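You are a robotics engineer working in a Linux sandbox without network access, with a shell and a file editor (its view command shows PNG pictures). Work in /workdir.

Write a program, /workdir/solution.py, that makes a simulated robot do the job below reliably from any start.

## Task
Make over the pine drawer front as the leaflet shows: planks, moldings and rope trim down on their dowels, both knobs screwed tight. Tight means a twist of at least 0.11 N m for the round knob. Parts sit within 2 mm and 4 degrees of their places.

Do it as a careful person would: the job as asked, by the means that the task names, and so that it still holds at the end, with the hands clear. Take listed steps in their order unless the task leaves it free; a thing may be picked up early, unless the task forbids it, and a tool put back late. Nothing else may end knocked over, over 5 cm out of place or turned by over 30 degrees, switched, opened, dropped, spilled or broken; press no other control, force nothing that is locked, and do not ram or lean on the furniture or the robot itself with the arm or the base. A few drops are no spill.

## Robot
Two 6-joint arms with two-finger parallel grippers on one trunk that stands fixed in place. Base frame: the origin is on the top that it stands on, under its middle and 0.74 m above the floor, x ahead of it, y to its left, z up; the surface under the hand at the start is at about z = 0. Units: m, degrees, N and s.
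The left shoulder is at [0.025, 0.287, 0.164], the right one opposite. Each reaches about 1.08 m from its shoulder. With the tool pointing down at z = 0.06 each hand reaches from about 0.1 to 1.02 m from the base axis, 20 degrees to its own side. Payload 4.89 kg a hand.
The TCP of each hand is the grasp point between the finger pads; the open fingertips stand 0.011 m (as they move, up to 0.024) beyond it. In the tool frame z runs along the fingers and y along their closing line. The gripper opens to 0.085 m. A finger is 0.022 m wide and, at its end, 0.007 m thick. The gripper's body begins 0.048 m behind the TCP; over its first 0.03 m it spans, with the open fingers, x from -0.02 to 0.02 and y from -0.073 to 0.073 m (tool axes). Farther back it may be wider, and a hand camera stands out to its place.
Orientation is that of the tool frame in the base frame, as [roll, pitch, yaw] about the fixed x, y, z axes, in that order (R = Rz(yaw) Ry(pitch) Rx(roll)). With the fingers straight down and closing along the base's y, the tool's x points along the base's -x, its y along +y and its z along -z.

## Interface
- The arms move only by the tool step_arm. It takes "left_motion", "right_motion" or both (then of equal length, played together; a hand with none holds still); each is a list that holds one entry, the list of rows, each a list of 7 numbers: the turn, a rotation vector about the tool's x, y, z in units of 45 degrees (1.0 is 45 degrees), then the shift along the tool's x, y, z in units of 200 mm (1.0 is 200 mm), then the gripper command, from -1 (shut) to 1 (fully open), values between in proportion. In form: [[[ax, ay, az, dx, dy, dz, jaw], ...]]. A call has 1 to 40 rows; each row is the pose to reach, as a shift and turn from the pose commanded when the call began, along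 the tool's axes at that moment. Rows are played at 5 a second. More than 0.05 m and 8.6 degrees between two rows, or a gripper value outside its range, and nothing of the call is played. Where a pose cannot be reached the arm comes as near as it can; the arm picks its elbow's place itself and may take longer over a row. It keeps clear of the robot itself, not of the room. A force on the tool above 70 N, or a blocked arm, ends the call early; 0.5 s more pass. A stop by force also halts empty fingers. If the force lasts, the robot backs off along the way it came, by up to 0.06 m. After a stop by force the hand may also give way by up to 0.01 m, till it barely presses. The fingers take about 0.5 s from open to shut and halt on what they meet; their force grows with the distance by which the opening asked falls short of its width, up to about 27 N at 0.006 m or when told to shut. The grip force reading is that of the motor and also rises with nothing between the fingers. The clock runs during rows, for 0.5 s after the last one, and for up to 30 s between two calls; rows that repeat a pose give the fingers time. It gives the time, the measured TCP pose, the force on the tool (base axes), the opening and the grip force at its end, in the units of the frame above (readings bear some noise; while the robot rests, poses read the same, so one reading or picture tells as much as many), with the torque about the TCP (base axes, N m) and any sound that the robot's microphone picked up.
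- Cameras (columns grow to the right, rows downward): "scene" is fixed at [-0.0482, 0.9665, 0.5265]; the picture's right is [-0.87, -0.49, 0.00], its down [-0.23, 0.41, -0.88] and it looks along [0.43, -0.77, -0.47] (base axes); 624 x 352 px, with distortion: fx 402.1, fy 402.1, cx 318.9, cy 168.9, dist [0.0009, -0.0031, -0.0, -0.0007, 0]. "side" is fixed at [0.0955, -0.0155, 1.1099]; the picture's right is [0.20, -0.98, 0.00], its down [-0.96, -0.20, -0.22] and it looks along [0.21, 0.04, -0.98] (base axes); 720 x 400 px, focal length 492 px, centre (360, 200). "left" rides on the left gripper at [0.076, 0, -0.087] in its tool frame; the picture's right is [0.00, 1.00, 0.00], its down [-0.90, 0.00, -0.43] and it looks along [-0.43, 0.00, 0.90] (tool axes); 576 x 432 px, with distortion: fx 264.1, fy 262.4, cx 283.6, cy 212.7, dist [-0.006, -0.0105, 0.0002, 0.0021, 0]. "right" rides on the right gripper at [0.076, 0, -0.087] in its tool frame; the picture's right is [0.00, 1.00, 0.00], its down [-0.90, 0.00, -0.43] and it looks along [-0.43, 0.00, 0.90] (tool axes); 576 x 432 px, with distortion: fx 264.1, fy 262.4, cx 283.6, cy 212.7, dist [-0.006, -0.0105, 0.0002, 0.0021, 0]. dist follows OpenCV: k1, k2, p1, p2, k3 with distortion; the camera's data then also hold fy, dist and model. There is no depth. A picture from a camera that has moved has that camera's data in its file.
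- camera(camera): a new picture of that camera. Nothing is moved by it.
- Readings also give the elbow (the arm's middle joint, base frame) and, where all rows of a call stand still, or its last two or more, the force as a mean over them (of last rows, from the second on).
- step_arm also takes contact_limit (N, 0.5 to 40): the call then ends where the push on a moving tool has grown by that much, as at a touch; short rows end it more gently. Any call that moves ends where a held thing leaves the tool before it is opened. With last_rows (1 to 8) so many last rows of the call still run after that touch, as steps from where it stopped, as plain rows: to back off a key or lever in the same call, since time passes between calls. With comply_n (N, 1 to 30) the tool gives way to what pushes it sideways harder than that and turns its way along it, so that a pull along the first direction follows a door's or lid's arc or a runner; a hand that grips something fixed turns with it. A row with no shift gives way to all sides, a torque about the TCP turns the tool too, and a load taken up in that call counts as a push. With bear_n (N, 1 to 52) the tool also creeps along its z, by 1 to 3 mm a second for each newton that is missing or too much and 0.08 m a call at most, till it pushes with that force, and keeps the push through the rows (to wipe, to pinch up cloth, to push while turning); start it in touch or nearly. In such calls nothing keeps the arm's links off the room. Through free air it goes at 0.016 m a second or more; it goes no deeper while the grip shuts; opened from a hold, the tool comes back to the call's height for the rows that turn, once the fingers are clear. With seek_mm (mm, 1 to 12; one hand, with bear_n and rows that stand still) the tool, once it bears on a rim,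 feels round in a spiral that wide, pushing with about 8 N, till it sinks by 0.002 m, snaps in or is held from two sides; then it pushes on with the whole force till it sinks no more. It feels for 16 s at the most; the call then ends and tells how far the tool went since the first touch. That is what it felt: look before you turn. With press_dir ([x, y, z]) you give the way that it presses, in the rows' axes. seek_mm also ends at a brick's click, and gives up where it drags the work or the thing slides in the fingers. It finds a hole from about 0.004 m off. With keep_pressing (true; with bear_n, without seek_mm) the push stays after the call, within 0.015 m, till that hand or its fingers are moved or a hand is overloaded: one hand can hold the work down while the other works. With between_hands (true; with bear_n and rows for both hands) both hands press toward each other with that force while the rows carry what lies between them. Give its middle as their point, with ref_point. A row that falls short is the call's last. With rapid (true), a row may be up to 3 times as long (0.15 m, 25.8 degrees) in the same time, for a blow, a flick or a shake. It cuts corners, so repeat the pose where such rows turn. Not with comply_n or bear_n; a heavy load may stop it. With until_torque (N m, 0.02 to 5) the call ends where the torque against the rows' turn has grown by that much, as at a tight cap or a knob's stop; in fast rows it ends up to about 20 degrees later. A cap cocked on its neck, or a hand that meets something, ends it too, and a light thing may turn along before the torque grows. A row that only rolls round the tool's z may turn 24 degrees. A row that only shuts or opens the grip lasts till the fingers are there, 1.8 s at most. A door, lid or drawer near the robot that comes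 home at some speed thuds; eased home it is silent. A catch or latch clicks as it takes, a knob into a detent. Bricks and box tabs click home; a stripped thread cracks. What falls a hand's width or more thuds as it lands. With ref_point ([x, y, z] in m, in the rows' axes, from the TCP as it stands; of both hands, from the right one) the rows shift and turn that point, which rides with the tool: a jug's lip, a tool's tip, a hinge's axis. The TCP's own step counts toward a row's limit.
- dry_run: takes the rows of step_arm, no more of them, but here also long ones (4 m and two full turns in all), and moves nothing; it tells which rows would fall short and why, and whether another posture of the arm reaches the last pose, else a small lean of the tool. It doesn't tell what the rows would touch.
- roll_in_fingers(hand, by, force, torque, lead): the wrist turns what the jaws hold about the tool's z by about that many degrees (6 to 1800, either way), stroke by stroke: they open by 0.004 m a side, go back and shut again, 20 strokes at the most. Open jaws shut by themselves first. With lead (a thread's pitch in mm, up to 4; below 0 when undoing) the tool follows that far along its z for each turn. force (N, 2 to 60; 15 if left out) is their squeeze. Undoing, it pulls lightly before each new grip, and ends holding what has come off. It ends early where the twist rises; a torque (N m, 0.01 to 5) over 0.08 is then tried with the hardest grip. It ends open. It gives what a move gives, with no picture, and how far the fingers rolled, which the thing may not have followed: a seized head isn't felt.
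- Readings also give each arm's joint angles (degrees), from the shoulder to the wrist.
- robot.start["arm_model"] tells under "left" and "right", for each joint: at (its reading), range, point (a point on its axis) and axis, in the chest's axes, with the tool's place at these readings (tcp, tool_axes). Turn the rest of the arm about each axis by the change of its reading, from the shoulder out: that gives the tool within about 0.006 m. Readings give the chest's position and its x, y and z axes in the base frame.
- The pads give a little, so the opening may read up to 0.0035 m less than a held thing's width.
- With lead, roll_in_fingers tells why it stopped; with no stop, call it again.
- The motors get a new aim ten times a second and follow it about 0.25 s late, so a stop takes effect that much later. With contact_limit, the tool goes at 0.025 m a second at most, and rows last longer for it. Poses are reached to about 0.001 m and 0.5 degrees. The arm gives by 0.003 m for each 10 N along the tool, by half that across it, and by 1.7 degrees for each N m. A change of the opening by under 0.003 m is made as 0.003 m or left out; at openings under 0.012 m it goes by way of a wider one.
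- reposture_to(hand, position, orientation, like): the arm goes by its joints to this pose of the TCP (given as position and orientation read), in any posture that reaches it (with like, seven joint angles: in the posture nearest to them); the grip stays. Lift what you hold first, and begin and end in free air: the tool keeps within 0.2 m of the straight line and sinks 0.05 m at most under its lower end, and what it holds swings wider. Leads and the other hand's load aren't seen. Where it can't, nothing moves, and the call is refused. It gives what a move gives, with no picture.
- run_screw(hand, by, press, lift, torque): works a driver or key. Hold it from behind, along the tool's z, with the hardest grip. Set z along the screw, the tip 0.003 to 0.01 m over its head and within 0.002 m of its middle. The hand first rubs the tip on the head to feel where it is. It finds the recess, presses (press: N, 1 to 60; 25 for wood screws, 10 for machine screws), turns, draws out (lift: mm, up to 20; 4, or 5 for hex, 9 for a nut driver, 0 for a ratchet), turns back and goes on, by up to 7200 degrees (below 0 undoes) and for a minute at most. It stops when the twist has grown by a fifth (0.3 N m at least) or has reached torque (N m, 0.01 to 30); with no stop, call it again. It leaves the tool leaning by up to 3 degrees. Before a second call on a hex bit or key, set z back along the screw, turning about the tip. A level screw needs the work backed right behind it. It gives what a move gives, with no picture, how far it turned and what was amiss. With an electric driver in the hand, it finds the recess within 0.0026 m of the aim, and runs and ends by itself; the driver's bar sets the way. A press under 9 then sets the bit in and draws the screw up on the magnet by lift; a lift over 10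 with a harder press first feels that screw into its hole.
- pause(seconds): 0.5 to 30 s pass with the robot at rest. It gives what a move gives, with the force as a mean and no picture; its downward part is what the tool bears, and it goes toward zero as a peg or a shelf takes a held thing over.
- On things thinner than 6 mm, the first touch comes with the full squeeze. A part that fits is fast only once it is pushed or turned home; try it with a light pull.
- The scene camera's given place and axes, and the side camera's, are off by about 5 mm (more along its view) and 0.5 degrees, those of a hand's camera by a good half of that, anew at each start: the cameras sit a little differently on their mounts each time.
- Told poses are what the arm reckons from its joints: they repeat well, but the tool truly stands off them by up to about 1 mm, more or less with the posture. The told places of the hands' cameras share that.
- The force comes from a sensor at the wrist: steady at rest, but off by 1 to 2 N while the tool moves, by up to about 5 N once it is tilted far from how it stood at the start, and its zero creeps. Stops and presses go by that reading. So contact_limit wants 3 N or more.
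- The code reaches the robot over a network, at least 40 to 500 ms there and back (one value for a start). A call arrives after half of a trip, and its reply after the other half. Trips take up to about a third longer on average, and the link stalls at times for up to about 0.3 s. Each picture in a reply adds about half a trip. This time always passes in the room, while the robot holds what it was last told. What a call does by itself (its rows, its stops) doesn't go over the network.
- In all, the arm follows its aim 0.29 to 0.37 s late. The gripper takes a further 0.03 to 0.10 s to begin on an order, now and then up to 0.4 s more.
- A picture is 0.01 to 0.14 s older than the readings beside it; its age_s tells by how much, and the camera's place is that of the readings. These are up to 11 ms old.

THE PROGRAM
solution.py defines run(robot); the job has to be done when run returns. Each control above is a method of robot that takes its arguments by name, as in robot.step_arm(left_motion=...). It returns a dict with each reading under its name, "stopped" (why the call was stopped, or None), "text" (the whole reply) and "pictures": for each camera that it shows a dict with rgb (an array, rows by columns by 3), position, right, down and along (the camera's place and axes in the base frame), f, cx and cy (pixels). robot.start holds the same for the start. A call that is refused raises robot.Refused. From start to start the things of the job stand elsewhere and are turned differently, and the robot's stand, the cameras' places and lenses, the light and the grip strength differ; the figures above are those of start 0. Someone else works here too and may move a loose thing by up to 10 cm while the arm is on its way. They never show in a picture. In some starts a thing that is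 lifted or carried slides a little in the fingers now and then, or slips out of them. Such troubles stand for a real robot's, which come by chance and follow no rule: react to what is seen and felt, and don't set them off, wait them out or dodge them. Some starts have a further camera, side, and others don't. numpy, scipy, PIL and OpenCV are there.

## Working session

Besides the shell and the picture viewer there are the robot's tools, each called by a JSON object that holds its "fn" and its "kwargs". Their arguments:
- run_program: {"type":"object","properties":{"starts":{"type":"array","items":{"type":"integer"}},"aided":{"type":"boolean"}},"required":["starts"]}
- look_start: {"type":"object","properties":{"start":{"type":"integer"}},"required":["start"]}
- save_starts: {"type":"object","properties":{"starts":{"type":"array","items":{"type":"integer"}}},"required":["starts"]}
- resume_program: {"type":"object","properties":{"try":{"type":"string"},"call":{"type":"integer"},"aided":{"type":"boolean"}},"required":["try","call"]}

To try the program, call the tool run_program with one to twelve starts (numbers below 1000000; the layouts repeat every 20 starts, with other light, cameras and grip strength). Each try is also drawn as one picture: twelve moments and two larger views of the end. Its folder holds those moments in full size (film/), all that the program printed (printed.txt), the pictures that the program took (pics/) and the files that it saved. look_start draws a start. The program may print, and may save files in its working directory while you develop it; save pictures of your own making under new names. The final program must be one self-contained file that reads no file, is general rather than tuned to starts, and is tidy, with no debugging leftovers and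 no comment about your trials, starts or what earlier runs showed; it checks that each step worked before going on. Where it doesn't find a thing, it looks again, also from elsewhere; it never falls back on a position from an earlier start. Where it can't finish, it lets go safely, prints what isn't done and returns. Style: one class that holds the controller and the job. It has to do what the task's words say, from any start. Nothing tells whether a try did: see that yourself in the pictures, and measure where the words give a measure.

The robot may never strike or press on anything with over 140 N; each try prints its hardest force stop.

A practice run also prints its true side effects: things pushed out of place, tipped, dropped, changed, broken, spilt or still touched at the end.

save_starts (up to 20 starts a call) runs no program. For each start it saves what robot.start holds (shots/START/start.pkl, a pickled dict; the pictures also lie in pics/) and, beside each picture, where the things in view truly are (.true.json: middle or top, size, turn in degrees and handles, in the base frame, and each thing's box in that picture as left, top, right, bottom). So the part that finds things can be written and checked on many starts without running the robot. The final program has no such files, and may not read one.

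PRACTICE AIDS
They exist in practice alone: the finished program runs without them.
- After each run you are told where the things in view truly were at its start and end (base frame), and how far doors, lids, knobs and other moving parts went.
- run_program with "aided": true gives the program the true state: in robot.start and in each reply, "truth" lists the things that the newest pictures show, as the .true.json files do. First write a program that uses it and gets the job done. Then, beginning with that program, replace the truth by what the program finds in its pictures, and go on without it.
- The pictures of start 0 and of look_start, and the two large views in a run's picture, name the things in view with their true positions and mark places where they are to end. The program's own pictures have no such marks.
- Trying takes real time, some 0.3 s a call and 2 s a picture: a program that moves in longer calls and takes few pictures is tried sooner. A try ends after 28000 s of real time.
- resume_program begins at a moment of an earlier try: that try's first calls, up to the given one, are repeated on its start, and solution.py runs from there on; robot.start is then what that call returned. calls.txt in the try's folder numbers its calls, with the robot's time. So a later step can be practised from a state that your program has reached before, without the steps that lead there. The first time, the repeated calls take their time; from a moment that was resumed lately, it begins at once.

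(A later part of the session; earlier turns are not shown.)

```bash
cd /workdir; cat runs/005_start1/printed.txt | cut -c1-260 | head -220
```

```text
mount right [-2.36, -1.99, -1.23, 0.09, 0.06, -0.09] [297.61, 81.37, 8.66, 0.03, 0.02, -92.87] [1. 1. 1. 1. 1.]
mount left [-0.74, -1.16, 4.51, -0.01, 0.0, 0.24] [295.85, 80.58, 9.4, -0.01, -0.02, -92.87] [1. 1. 1. 1. 1.]
dark plank seen [360.4, 305.23, 9.0, 0.0, 0.0, -2.95] [0.17, 0.04, 0.0, 0.0, 0.0, 0.02] 1.0 ([0.361, 0.306, 0.015], -3.0, 0, [0.009, 0.021])
[71.0] gripped [360.1, 305.3, 35.0, -0.0, 0.0, -2.9] F [0.2, 0.9, 0.0] T [-0.13, -0.02, 0.03] o 0.0341 42.6 
   in hand [0.3, -0.06, -26.0, 0.0, 0.0, 0.03] 0.99 before [0.3, -0.06, -26.0, 0.0, 0.0, -0.05]
[72.9] lifted [360.0, 305.5, 94.9, -0.0, 0.1, -2.9] F [-0.1, 0.6, -1.7] T [-0.08, -0.01, 0.02] o 0.0341 43.0 
   lifted in hand [0.3, -0.03, -27.5, -0.0, 0.26, 0.01] 1.0 ([0.361, 0.306, 0.075], -3.0, 0, [0.068, 0.081])
   front [295.33, 80.56, 9.0, 0.0, 0.0, -92.83] doubt [0.08, 0.05, 0.0, 0.0, 0.0, 0.04] 1.0 4 204
[85.5] hover [338.3, 79.2, 65.4, -0.2, -0.2, -93.0] F [0.2, -0.1, 0.1] T [0.01, 0.04, 0.01] o 0.0341 42.7 
   hover in hand [0.29, -0.14, -28.25, -0.0, 0.69, -0.02] 0.99 ([0.339, 0.079, 0.045], -93.0, 0, [0.039, 0.052]) goal [338.6, 78.72, 53.0, 0.0, 0.0, -92.83]
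   STOP stopped in row 8 (left hand): the force on the tool changed by as much as was asked; the commanded pose now lies on the 
[88.3] down; h=0.1 [338.8, 78.8, 53.1, -0.1, 0.0, -93.0] F [-1.0, -0.1, 2.2] T [0.23, -0.09, 0.09] o 0.0341 42.7 
    ([0.339, 0.078, 0.033], -93.0, 0, [0.027, 0.039])
[89.9] released [338.4, 78.5, 53.0, -0.1, 0.0, -93.0] F [-0.4, -0.3, 1.0] T [0.03, -0.04, 0.01] o 0.042 0.0 
    ([0.339, 0.078, 0.033], -93.0, 0, [0.027, 0.039])
   STOP stopped in row 8 (left hand): the force on the tool changed by as much as was asked; the commanded pose now lies on the 
[96.3] touch; h=0.1 [338.8, 78.8, 62.9, -0.1, 0.0, -93.0] F [-0.8, 1.6, 1.6] T [-0.22, -0.08, 0.01] o 0.0 32.8 
[98.2] press; h=-0.1 [338.8, 78.7, 62.7, 0.0, 0.0, -92.9] F [-4.3, 4.3, 18.1] T [-0.12, 0.05, 0.02] o 0.0 32.9 
   SHORT [-0.1, 0.18, -6.56, -0.1, -0.1, -0.17] t_elbow: [-0.1229, -0.368, 0.544]
left joints allow a turn about the tool's z of: [110.0, -230.0]
chest position: [0.0001, -0.0, 0.1638]
chest axes: [[1.0, 0.0, 0.0], [0.0, 1.0, 0.0], [0.0, 0.0, 1.0]]
   STOP stopped in row 7 (left hand): the force on the tool changed by as much as was asked; the commanded pose now lies on the 
[103.5] touch; h=0.2 [333.7, -36.5, 63.0, 0.0, 0.1, -92.4] F [0.3, 0.9, 1.5] T [-0.12, 0.05, 0.01] o 0.0 33.1 
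[105.3] press; h=-0.1 [333.7, -36.5, 62.7, 0.0, 0.0, -92.4] F [-3.2, 2.3, 20.0] T [-0.06, 0.13, 0.03] o 0.0 33.2 
   SHORT [-0.42, 0.34, -7.06, 0.0, 0.0, -0.07] t_elbow: [-0.1229, -0.368, 0.544]
left joints allow a turn about the tool's z of: [120.0, -220.0]
chest position: [0.0001, -0.0, 0.1638]
chest axes: [[1.0, 0.0, 0.0], [0.0, 1.0, 0.0], [0.0, 0.0, 1.0]]
   STOP stopped in row 8 (left hand): the force on the tool changed by as much as was asked; the commanded pose now lies on the 
[111.7] touch; h=0.1 [345.5, 193.1, 62.9, 0.3, 0.2, -93.0] F [0.3, 0.6, 2.5] T [-0.11, 0.12, 0.05] o 0.0 32.6 
[113.5] press; h=-0.2 [345.5, 193.1, 62.6, 0.2, 0.1, -93.0] F [-3.5, 2.8, 18.3] T [-0.12, 0.29, 0.05] o 0.0 33.0 
   SHORT [-0.37, 0.42, -6.26, -0.2, 0.0, -0.17] t_elbow: [-0.1229, -0.368, 0.544]
left joints allow a turn about the tool's z of: [100.0, -250.0]
chest position: [0.0001, -0.0, 0.1638]
chest axes: [[1.0, 0.0, 0.0], [0.0, 1.0, 0.0], [0.0, 0.0, 1.0]]
    ([0.34, 0.078, 0.033], -93.0, 0, [0.027, 0.039]) ([0.297, 0.081, 0.028], -93.0, 0, [0.009, 0.047])
dark plank seen [367.22, 438.78, 9.0, 0.0, 0.0, -2.96] [0.19, 0.04, 0.0, 0.0, 0.0, 0.02] 1.0 ([0.368, 0.44, 0.015], -3.0, 0, [0.009, 0.021])
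[127.3] gripped [367.0, 438.5, 35.2, 0.1, -0.1, -2.8] F [1.2, 0.5, 0.2] T [-0.07, 0.15, 0.02] o 0.0341 42.7 
   in hand [0.16, -0.11, -26.2, -0.1, 0.1, -0.14] 1.0 before [0.16, 0.24, -26.2, -0.1, 0.1, -0.16]
[129.3] lifted [366.6, 438.3, 95.4, 0.1, -0.1, -2.7] F [-0.1, 0.4, -1.0] T [-0.09, -0.03, 0.01] o 0.0341 43.0 
   lifted in hand [0.15, -0.03, -27.76, -0.0, 0.32, -0.11] 1.0 ([0.368, 0.439, 0.075], -3.0, 0, [0.069, 0.081])
   front [296.41, 80.71, 9.0, 0.0, 0.0, -92.87] doubt [0.08, 0.05, 0.0, 0.0, 0.0, 0.04] 1.0 5 186
[142.1] hover [269.1, 81.8, 65.0, 0.0, 0.0, -92.9] F [0.1, 0.9, -0.5] T [-0.13, 0.0, 0.03] o 0.0341 42.7 
   hover in hand [0.15, -0.15, -28.7, -0.0, 0.98, -0.14] 1.0 ([0.27, 0.081, 0.045], -93.0, 0, [0.038, 0.051]) goal [269.16, 82.23, 53.2, 0.0, 0.0, -92.87]
   STOP stopped in row 7 (left hand): the force on the tool changed by as much as was asked; the commanded pose now lies on the 
[144.6] down; h=-0.0 [269.3, 82.6, 53.2, 0.0, -0.1, -92.9] F [0.5, 0.4, 1.3] T [-0.16, 0.06, 0.04] o 0.0341 42.9 
    ([0.27, 0.082, 0.033], -93.0, 0, [0.027, 0.039])
[146.2] released [269.3, 82.6, 53.2, 0.0, -0.1, -92.9] F [0.4, 0.2, 0.7] T [-0.04, 0.07, 0.04] o 0.0425 0.1 
    ([0.27, 0.082, 0.033], -93.0, 0, [0.027, 0.039])
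   STOP stopped in row 7 (left hand): the force on the tool changed by as much as was asked; the commanded pose now lies on the 
[153.4] touch; h=0.0 [269.2, 81.8, 62.8, 0.0, 0.2, -92.9] F [-0.5, 0.9, 1.2] T [-0.14, -0.06, 0.01] o 0.0 34.7 
[155.2] press; h=-0.3 [269.1, 81.8, 62.5, 0.0, 0.1, -92.9] F [-3.4, 4.5, 18.3] T [-0.16, 0.05, 0.04] o 0.0 32.8 
   SHORT [-0.36, 0.57, -6.46, 0.0, 0.2, -0.03] t_elbow: [-0.1229, -0.368, 0.544]
left joints allow a turn about the tool's z of: [120.0, -230.0]
chest position: [0.0001, -0.0, 0.1638]
chest axes: [[1.0, 0.0, 0.0], [0.0, 1.0, 0.0], [0.0, 0.0, 1.0]]
   STOP stopped in row 8 (left hand): the force on the tool changed by as much as was asked; the commanded pose now lies on the 
[160.8] touch; h=0.2 [264.0, -32.9, 63.0, 0.2, -0.2, -92.8] F [-0.6, -0.3, 1.2] T [0.05, -0.06, 0.02] o 0.0 33.0 
[162.6] press; h=-0.1 [264.1, -33.0, 62.7, 0.2, -0.1, -92.8] F [-3.7, 3.8, 19.0] T [0.19, 0.01, 0.04] o 0.0 32.9 
   SHORT [-0.39, 0.42, -7.76, -0.3, -0.3, 0.07] t_elbow: [-0.1229, -0.368, 0.544]
left joints allow a turn about the tool's z of: [130.0, -210.0]
chest position: [0.0001, -0.0, 0.1638]
chest axes: [[1.0, 0.0, 0.0], [0.0, 1.0, 0.0], [0.0, 0.0, 1.0]]
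   STOP stopped in row 8 (left hand): the force on the tool changed by as much as was asked; the commanded pose now lies on the 
[168.8] touch; h=0.1 [275.3, 197.1, 62.9, 0.0, 0.0, -92.8] F [-0.1, 0.4, 1.3] T [-0.06, -0.05, 0.02] o 0.0 34.3 
[170.7] press; h=-0.1 [275.3, 197.1, 62.7, 0.0, 0.0, -92.9] F [-5.1, 3.0, 19.2] T [-0.04, 0.07, 0.03] o 0.0 33.0 
   SHORT [-0.62, -0.39, -6.26, 0.1, -0.1, 0.07] t_elbow: [-0.1229, -0.368, 0.544]
left joints allow a turn about the tool's z of: [100.0, -240.0]
chest position: [0.0001, -0.0, 0.1638]
chest axes: [[1.0, 0.0, 0.0], [0.0, 1.0, 0.0], [0.0, 0.0, 1.0]]
    ([0.27, 0.082, 0.033], -93.0, 0, [0.027, 0.039]) ([0.297, 0.081, 0.028], -93.0, 0, [0.009, 0.047])
drilled plank seen [363.99, 371.92, 9.0, 0.0, 0.0, -2.96] [0.17, 0.03, 0.0, 0.0, 0.0, 0.02] 1.0 ([0.365, 0.373, 0.015], -3.0, 0, [0.009, 0.021])
[190.0] gripped [363.9, 371.6, 37.6, -0.1, 0.2, -2.9] F [-1.6, 0.6, 1.1] T [-0.12, -0.29, 0.01] o 0.0341 42.9 
   in hand [0.17, -0.02, -28.6, 0.1, -0.2, 0.03] 1.0 before [0.17, 0.38, -28.6, 0.1, -0.2, -0.07]
[191.9] lifted [363.7, 371.5, 97.6, -0.1, 0.4, -2.9] F [-0.6, 1.1, -1.3] T [-0.16, -0.09, 0.04] o 0.0341 42.7 
   lifted in hand [0.18, -0.01, -29.44, -0.0, -0.14, 0.03] 1.0 ([0.364, 0.372, 0.075], -3.0, 0, [0.068, 0.082])
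   front [296.05, 80.48, 9.0, 0.0, 0.0, -92.87] doubt [0.09, 0.05, 0.0, 0.0, 0.0, 0.04] 1.0 5 193
[204.4] hover [304.2, 80.1, 79.5, 0.1, -0.1, -93.2] F [0.1, 0.6, 0.4] T [-0.1, 0.01, 0.02] o 0.0341 42.6 
   hover in hand [0.17, -0.04, -29.05, 0.0, -0.34, 0.05] 1.0 ([0.305, 0.08, 0.057], -93.0, 0, [0.05, 0.064]) goal [304.05, 80.25, 55.6, 0.0, 0.0, -92.87]
   STOP stopped in row 11 (left hand): the force on the tool changed by as much as was asked; the commanded pose now lies on the
[207.5] down; h=6.7 [304.2, 80.1, 62.3, 0.0, -0.1, -93.2] F [-0.3, 0.0, 2.7] T [0.01, 0.01, 0.0] o 0.0341 43.2 
    ([0.305, 0.08, 0.039], -93.0, 0, [0.033, 0.046])
[209.1] released [304.2, 80.1, 62.3, 0.1, -0.1, -93.2] F [-0.3, 0.1, 1.4] T [-0.01, -0.04, 0.0] o 0.0432 0.0 
    ([0.305, 0.08, 0.033], -93.0, 0, [0.027, 0.039])
   STOP stopped in row 7 (left hand): the force on the tool changed by as much as was asked; the commanded pose now lies on the 
[215.6] touch; h=0.1 [303.6, 80.6, 62.9, 0.1, 0.0, -92.7] F [0.7, 1.0, 2.1] T [-0.13, 0.1, 0.01] o 0.0 32.6 
[217.5] press; h=-0.2 [303.6, 80.6, 62.6, 0.1, 0.0, -92.7] F [-2.9, 3.5, 18.8] T [-0.01, 0.21, 0.0] o 0.0 32.5 
   SHORT [0.65, -0.35, -5.86, 0.1, -0.1, 0.17] t_elbow: [-0.1229, -0.368, 0.544]
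left joints allow a turn about the tool's z of: [110.0, -230.0]
chest position: [0.0001, -0.0, 0.1638]
chest axes: [[1.0, 0.0, 0.0], [0.0, 1.0, 0.0], [0.0, 0.0, 1.0]]
    ([0.305, 0.08, 0.033], -93.0, 0, [0.027, 0.039]) ([0.297, 0.08, 0.028], -93.0, 0, [0.009, 0.047])
long molding seen [482.02, 72.6, 9.0, 0.0, 0.0, 86.96] [0.05, 0.32, 0.0, 0.0, 0.0, 0.03] 0.84 ([0.481, 0.071, 0.018], 87.0, 0, [0.009, 0.026])
[242.0] gripped [482.9, 72.4, 42.1, -0.2, -0.2, 86.9] F [-0.4, 0.0, 1.4] T [-0.05, -0.02, 0.03] o 0.0216 42.3 
   in hand [0.04, -0.02, -33.1, 0.2, 0.2, 0.14] 0.72 before [0.04, 1.01, -33.1, 0.2, 0.2, 0.06]
[244.0] lifted [482.9, 72.6, 102.2, -0.2, -0.2, 86.9] F [-0.2, -0.5, -1.1] T [0.06, -0.03, 0.0] o 0.0216 42.6 
   lifted in hand [0.03, -0.03, -34.74, 0.0, 0.68, 0.15] 1.0 ([0.482, 0.072, 0.078], 87.0, 0, [0.069, 0.086])
   front [298.46, 80.77, 9.0, 0.0, 0.0, -92.99] doubt [0.12, 0.05, 0.0, 0.0, 0.0, 0.05] 0.99 3 154
[254.9] hover [370.5, 77.5, 72.2, -0.4, -0.2, 86.9] F [-0.1, -0.4, -0.8] T [0.06, 0.0, 0.0] o 0.0216 42.4 
   hover in hand [0.03, 0.14, -34.26, 0.0, 1.26, 0.2] 0.99 ([0.37, 0.076, 0.047], 87.0, 0, [0.039, 0.056]) goal [370.36, 76.97, 60.1, 0.0, 0.0, 87.01]
   STOP stopped in row 8 (right hand): the force on the tool changed by as much as was asked; the commanded pose now lies on the
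[257.3] down; h=3.6 [370.4, 77.7, 63.7, -0.3, -0.2, 87.0] F [-0.9, -0.1, 0.8] T [0.05, -0.1, 0.03] o 0.0216 42.9 
    ([0.369, 0.076, 0.039], 87.0, 0, [0.03, 0.047])
[258.9] released [370.7, 76.5, 63.5, -0.3, -0.2, 87.0] F [-0.6, 0.2, 0.2] T [-0.03, -0.08, 0.01] o 0.0305 0.1 
    ([0.369, 0.076, 0.036], 87.0, 0, [0.027, 0.044])
   STOP stopped in row 7 (right hand): the force on the tool changed by as much as was asked; the commanded pose now lies on the
[265.2] touch; h=0.3 [370.6, 76.6, 68.1, 0.1, -0.1, 87.0] F [-0.6, -0.2, 0.8] T [0.01, -0.06, 0.0] o 0.0 35.1 
[267.0] press; h=0.2 [370.5, 76.8, 68.0, -0.2, 0.1, 87.0] F [-1.9, -4.5, 19.1] T [0.11, -0.03, -0.01] o 0.0 33.3 
   SHORT [-0.86, -0.17, -8.66, 0.3, 0.3, -0.01] t_elbow: [0.1679, -0.303, 0.558]
right joints allow a turn about the tool's z of: [210.0, -130.0]
chest position: [0.0001, -0.0, 0.1638]
chest axes: [[1.0, 0.0, 0.0], [0.0, 1.0, 0.0], [0.0, 0.0, 1.0]]
   STOP stopped in row 8 (right hand): the force on the tool changed by as much as was asked; the commanded pose now lies on the
[272.4] touch; h=0.5 [376.1, 176.8, 68.3, -0.1, -0.3, 86.9] F [-0.6, 0.2, 0.9] T [-0.03, -0.1, 0.01] o 0.0 32.9 
[274.3] press; h=0.2 [376.2, 177.0, 68.0, -0.2, -0.2, 86.9] F [-4.0, -4.5, 20.3] T [-0.21, 0.02, 0.02] o 0.0 33.1 
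   SHORT [-0.69, -0.23, -8.46, 0.3, -0.1, -0.11] _elbow: [0.1978, -0.2411, 0.524]
right joints allow a turn about the tool's z of: [210.0, -130.0]
chest position: [0.0001, -0.0, 0.1638]
chest axes: [[1.0, 0.0, 0.0], [0.0, 1.0, 0.0], [0.0, 0.0, 1.0]]
   STOP stopped in row 8 (right hand): the force on the tool changed by as much as was asked; the commanded pose now lies on the
[280.2] touch; h=0.6 [366.3, -23.1, 68.4, -0.0, 0.2, 87.3] F [0.0, 0.0, 1.1] T [0.04, -0.01, -0.01] o 0.0 34.2 
[282.0] press; h=0.3 [366.3, -23.1, 68.1, 0.0, 0.1, 87.3] F [-4.1, -3.7, 19.0] T [0.0, 0.05, 0.01] o 0.0 33.1 
   SHORT [-0.04, 0.59, -7.76, -0.0, 0.1, -0.21] _elbow: [0.126, -0.3621, 0.5801]
right joints allow a turn about the tool's z of: [220.0, -120.0]
chest position: [0.0001, -0.0, 0.1638]
chest axes: [[1.0, 0.0, 0.0], [0.0, 1.0, 0.0], [0.0, 0.0, 1.0]]
    ([0.369, 0.077, 0.036], 87.0, 0, [0.027, 0.044]) ([0.297, 0.081, 0.028], -93.0, 0, [0.009, 0.047])
long molding seen [428.66, 74.93, 9.0, 0.0, 0.0, -92.99] [0.05, 0.3, 0.0, 0.0, 0.0, 0.03] 0.92 ([0.427, 0.074, 0.018], -93.0, 0, [0.009, 0.026])
[294.6] gripped [428.6, 74.8, 41.6, 0.0, -0.1, 87.0] F [-0.1, -0.3, 0.5] T [0.09, -0.02, 0.0] o 0.0216 43.0 
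   in hand [0.08, -0.13, -32.6, -0.0, -0.1, -179.86] 0.91 before [0.08, -0.05, -32.6, -0.0, -0.1, -179.99]
[296.4] lifted [428.4, 74.4, 101.7, 0.1, 0.0, 87.0] F [-0.1, -0.4, -0.6] T [0.05, 0.0, -0.02] o 0.0216 42.8 
   lifted in hand [0.08, 0.07, -33.49, 0.0, -0.2, -179.91] 1.0 ([0.427, 0.074, 0.077], -93.0, 0, [0.069, 0.086])
   front [297.96, 81.33, 9.0, 0.0, 0.0, -92.83] doubt [0.13, 0.06, 0.0, 0.0, 0.0, 0.05] 1.0 2 132
[307.7] hover [241.9, 84.2, 71.3, 0.1, 0.0, 87.5] F [-0.4, -0.3, -0.6] T [0.05, -0.04, 0.0] o 0.0216 42.8 
   hover in hand [0.08, -0.17, -32.89, 0.0, -0.61, 180.0] 0.98 ([0.241, 0.083, 0.047], -92.0, 0, [0.038, 0.056]) goal [242.03, 84.01, 59.6, 0.0, 0.0, 87.17]
   STOP stopped in row 7 (right hand): the force on the tool changed by as much as was asked; the commanded pose now lies on the
[310.0] down; h=3.7 [241.9, 84.4, 63.3, 0.0, -0.1, 87.3] F [-0.3, 0.0, 0.9] T [0.03, -0.06, -0.01] o 0.0216 43.0 
    ([0.241, 0.083, 0.039], -93.0, 0, [0.031, 0.048])
[311.6] released [241.9, 84.4, 63.3, 0.0, -0.1, 87.3] F [0.0, 0.2, 0.3] T [-0.04, 0.01, 0.0] o 0.0305 0.0 
    ([0.241, 0.083, 0.036], -93.0, 0, [0.027, 0.044])
   STOP stopped in row 7 (right hand): the force on the tool changed by as much as was asked; the commanded pose now lies on the
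[318.0] touch; h=0.3 [242.2, 83.9, 68.1, 0.0, -0.1, 87.3] F [0.1, -0.1, 0.8] T [0.04, 0.0, 0.0] o 0.0 33.1 
[319.8] press; h=0.1 [242.1, 83.9, 67.9, 0.0, -0.1, 87.3] F [-3.5, -5.3, 20.8] T [-0.1, 0.02, 0.01] o 0.0 33.1 
   SHORT [0.37, -0.01, -7.46, -0.2, 0.2, -0.17] t_elbow: [0.12, -0.3189, 0.5719]
right joints allow a turn about the tool's z of: [200.0, -140.0]
chest position: [0.0001, -0.0, 0.1638]
chest axes: [[1.0, 0.0, 0.0], [0.0, 1.0, 0.0], [0.0, 0.0, 1.0]]
   STOP stopped in row 8 (right hand): the force on the tool changed by as much as was asked; the commanded pose now lies on the
[325.1] touch; h=0.6 [246.8, 184.4, 68.4, -0.1, 0.1, 87.0] F [-0.3, 0.3, 1.2] T [-0.02, -0.03, 0.01] o 0.0 33.0 
[327.0] press; h=0.4 [246.8, 184.5, 68.2, -0.2, 0.0, 86.9] F [-2.2, -5.1, 19.4] T [-0.07, 0.08, -0.01] o 0.0 32.9 
   SHORT [0.04, -0.39, -8.96, 0.3, 0.1, 0.33] _elbow: [0.1499, -0.2481, 0.542]
right joints allow a turn about the tool's z of: [200.0, -140.0]
chest position: [0.0001, -0.0, 0.1638]
chest axes: [[1.0, 0.0, 0.0], [0.0, 1.0, 0.0], [0.0, 0.0, 1.0]]
   STOP stopped in row 8 (right hand): the force on the tool changed by as much as was asked; the commanded pose now lies on the
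[332.9] touch; h=0.6 [236.9, -15.8, 68.4, -0.2, -0.1, 87.0] F [-0.1, 0.4, 1.3] T [-0.04, -0.02, 0.01] o 0.0 34.6 
[334.7] press; h=0.3 [236.9, -15.8, 68.1, -0.2, -0.1, 87.0] F [-3.7, -3.9, 19.9] T [-0.15, 0.04, -0.02] o 0.0 33.2 
   SHORT [0.11, 0.26, -6.56, 0.2, 0.0, 0.33] _elbow: [0.0758, -0.392, 0.5882]
right joints allow a turn about the tool's z of: [210.0, -130.0]
chest position: [0.0001, -0.0, 0.1638]
chest axes: [[1.0, 0.0, 0.0], [0.0, 1.0, 0.0], [0.0, 0.0, 1.0]]
    ([0.241, 0.083, 0.036], -93.0, 0, [0.027, 0.044]) ([0.297, 0.081, 0.028], -93.0, 0, [0.009, 0.047])
short molding seen [282.17, -138.48, 9.0, 0.0, 0.0, 177.15] [0.31, 0.09, 0.0, 0.0, 0.0, 0.14] 0.84 ([0.28, -0.138, 0.018], 177.0, 0, [0.009, 0.026])
[348.0] gripped [282.2, -138.4, 42.1, -0.1, 0.1, -3.0] F [0.1, 0.1, -0.2] T [-0.01, -0.03, 0.01] o 0.0216 42.4 
   in hand [-0.15, -0.2, -33.1, -0.1, 0.1, 179.85] 0.75 before [0.03, -0.03, -33.1, -0.1, 0.1, -179.85]
[350.0] lifted [281.7, -138.3, 101.9, -0.1, 0.1, -3.0] F [-0.6, -0.5, -0.9] T [0.07, -0.07, 0.0] o 0.0216 42.8 
   lifted in hand [-0.57, 0.03, -33.14, 0.0, 1.26, -179.89] 0.9 ([0.28, -0.139, 0.077], 177.0, 0, [0.069, 0.086])
   front [298.51, 81.65, 9.0, 0.0, 0.0, -92.9] doubt [0.1, 0.16, 0.0, 0.0, 0.0, 0.06] 1.0 1 107
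[362.0] hover [314.4, 239.1, 71.4, 0.2, -0.2, -3.0] F [-0.4, 0.1, -0.3] T [-0.02, -0.05, 0.0] o 0.0216 42.8 
   hover in hand [1.74, -0.13, -35.4, -0.0, -0.49, -179.86] 0.94 ([0.313, 0.239, 0.045], 177.0, 0, [0.036, 0.054]) goal [314.51, 240.04, 60.1, 0.0, 0.0, -2.9]
   STOP stopped in row 7 (right hand): the force on the tool changed by as much as was asked; the commanded pose now lies on the
[364.3] down; h=3.5 [314.6, 239.9, 63.6, 0.2, -0.2, -3.0] F [-0.2, 0.3, 1.1] T [-0.02, -0.07, 0.0] o 0.0216 42.5 
    ([0.313, 0.239, 0.037], 177.0, 0, [0.028, 0.046])
[365.9] released [314.5, 239.9, 63.6, 0.2, -0.2, -3.0] F [-0.4, 0.0, 0.1] T [0.01, -0.05, 0.0] o 0.0305 0.0 
    ([0.313, 0.239, 0.036], 177.0, 0, [0.027, 0.044])
   STOP stopped in row 7 (right hand): the force on the tool changed by as much as was asked; the commanded pose now lies on the
[372.3] touch; h=0.5 [314.9, 240.3, 68.3, -0.0, -0.1, -2.5] F [-0.2, -0.5, 1.0] T [0.07, -0.02, 0.0] o 0.0 30.9 
[374.1] press; h=0.3 [315.0, 240.5, 68.1, -0.0, -0.1, -2.5] F [-3.3, -5.7, 19.7] T [-0.04, 0.0, 0.0] o 0.0 33.1 
   SHORT [-0.61, -0.84, -9.56, -0.1, 0.4, -0.1] _elbow: [0.1869, -0.2039, 0.508]
right joints allow a turn about the tool's z of: [110.0, -230.0]
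chest position: [0.0001, -0.0, 0.1638]
chest axes: [[1.0, 0.0, 0.0], [0.0, 1.0, 0.0], [0.0, 0.0, 1.0]]
   STOP stopped in row 8 (right hand): the force on the tool changed by as much as was asked; the commanded pose now lies on the
[379.3] touch; h=0.4 [349.7, 238.8, 68.2, -0.0, -0.1, -3.0] F [-0.1, 0.2, 0.7] T [0.01, -0.01, 0.01] o 0.0 32.9 
[381.1] press; h=0.2 [349.7, 238.9, 68.0, 0.1, -0.1, -3.0] F [-3.3, -5.4, 19.3] T [-0.1, 0.07, -0.02] o 0.0 33.3 
   SHORT [0.03, -0.67, -9.46, -0.0, -0.1, -0.1] ht_elbow: [0.2, -0.2031, 0.5019]
right joints allow a turn about the tool's z of: [110.0, -230.0]
chest position: [0.0001, -0.0, 0.1638]
chest axes: [[1.0, 0.0, 0.0], [0.0, 1.0, 0.0], [0.0, 0.0, 1.0]]
   STOP stopped in row 8 (right hand): the force on the tool changed by as much as was asked; the commanded pose now lies on the
[386.5] touch; h=0.4 [279.6, 242.1, 68.2, -0.0, -0.1, -3.0] F [-0.2, -0.2, 0.9] T [0.08, -0.04, 0.01] o 0.0 33.1 
[388.4] press; h=0.1 [279.6, 242.2, 67.9, 0.1, -0.1, -3.0] F [-3.2, -6.0, 19.9] T [-0.07, 0.01, 0.02] o 0.0 33.3 
   SHORT [0.44, -0.61, -8.76, -0.1, 0.4, 0.4] ht_elbow: [0.174, -0.206, 0.513]
right joints allow a turn about the tool's z of: [110.0, -230.0]
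chest position: [0.0001, -0.0, 0.1638]
chest axes: [[1.0, 0.0, 0.0], [0.0, 1.0, 0.0], [0.0, 0.0, 1.0]]
    ([0.313, 0.239, 0.036], 177.0, 0, [0.027, 0.044]) ([0.297, 0.081, 0.028], -93.0, 0, [0.009, 0.047])
short molding seen [279.45, -193.44, 9.0, 0.0, 0.0, -2.82] [0.32, 0.09, 0.0, 0.0, 0.0, 0.13] 0.86 ([0.278, -0.194, 0.018], -3.0, 0, [0.009, 0.026])
[405.4] gripped [279.3, -193.4, 41.9, -0.1, -0.1, -2.4] F [-0.4, -0.2, -0.1] T [0.03, -0.03, 0.0] o 0.0216 42.8 
   in hand [0.81, 0.01, -32.9, 0.1, 0.1, -0.24] 0.73 before [0.09, 0.02, -32.9, 0.1, 0.1, -0.42]
[407.4] lifted [279.4, -193.3, 101.6, -0.1, -0.1, -2.4] F [0.2, -0.3, -0.7] T [0.05, 0.03, -0.01] o 0.0216 43.2 
   lifted in hand [-0.53, 0.38, -33.82, 0.0, -0.54, 0.16] 0.89 ([0.278, -0.193, 0.077], -3.0, 0, [0.069, 0.086])
   front [297.99, 81.6, 9.0, 0.0, 0.0, -92.9] doubt [0.1, 0.16, 0.0, 0.0, 0.0, 0.06] 1.0 1 105
[415.1] hover [297.9, -77.5, 72.4, 0.1, 0.0, -2.8] F [1.4, -1.1, 9.2] T [0.11, 0.33, 0.03] o 0.0216 42.5 
   hover in hand [-1.11, 0.06, -32.38, -0.0, 3.02, 0.02] 0.91 ([0.296, -0.078, 0.049], -3.0, 4, [0.035, 0.062]) goal [297.83, -77.59, 59.9, 0.0, 0.0, -2.9]
   STOP stopped in row 4 (right hand): the force on the tool changed by as much as was asked; the commanded pose now lies on the
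[416.7] down; h=10.4 [297.9, -77.2, 70.3, 0.1, 0.1, -2.8] F [0.1, -0.3, 2.1] T [0.07, -0.02, -0.01] o 0.0216 43.0 
    ([0.296, -0.078, 0.047], -3.0, 6, [0.03, 0.063])
[418.3] released [297.1, -77.5, 70.1, -0.3, -0.5, -2.8] F [0.4, -0.7, 0.5] T [0.1, 0.07, 0.0] o 0.0305 0.0 
    ([0.296, -0.078, 0.046], -3.0, 8, [0.03, 0.063])
   STOP stopped in row 2 (right hand): the force on the tool changed by as much as was asked; the commanded pose now lies on the
[423.6] touch; h=13.0 [297.6, -77.4, 80.8, -0.1, -0.3, -3.3] F [-0.4, -0.6, 1.6] T [0.05, -0.06, 0.01] o 0.0 34.5 
[425.5] press; h=11.8 [298.9, -76.8, 79.6, 0.3, -0.4, -3.3] F [1.1, -0.7, 20.6] T [0.19, 0.04, -0.01] o 0.0 34.3 
   SHORT [-1.73, -1.01, -7.26, -0.4, 0.0, 0.1] _elbow: [0.061, -0.4109, 0.5892]
right joints allow a turn about the tool's z of: [130.0, -210.0]
chest position: [0.0001, -0.0, 0.1638]
chest axes: [[1.0, 0.0, 0.0], [0.0, 1.0, 0.0], [0.0, 0.0, 1.0]]
   STOP stopped in row 8 (right hand): the force on the tool changed by as much as was asked; the commanded pose now lies on the
[430.5] touch; h=0.6 [333.0, -79.2, 68.4, 0.1, 0.1, -2.8] F [-0.1, -0.1, 0.9] T [0.02, -0.03, 0.01] o 0.0 33.1 
```

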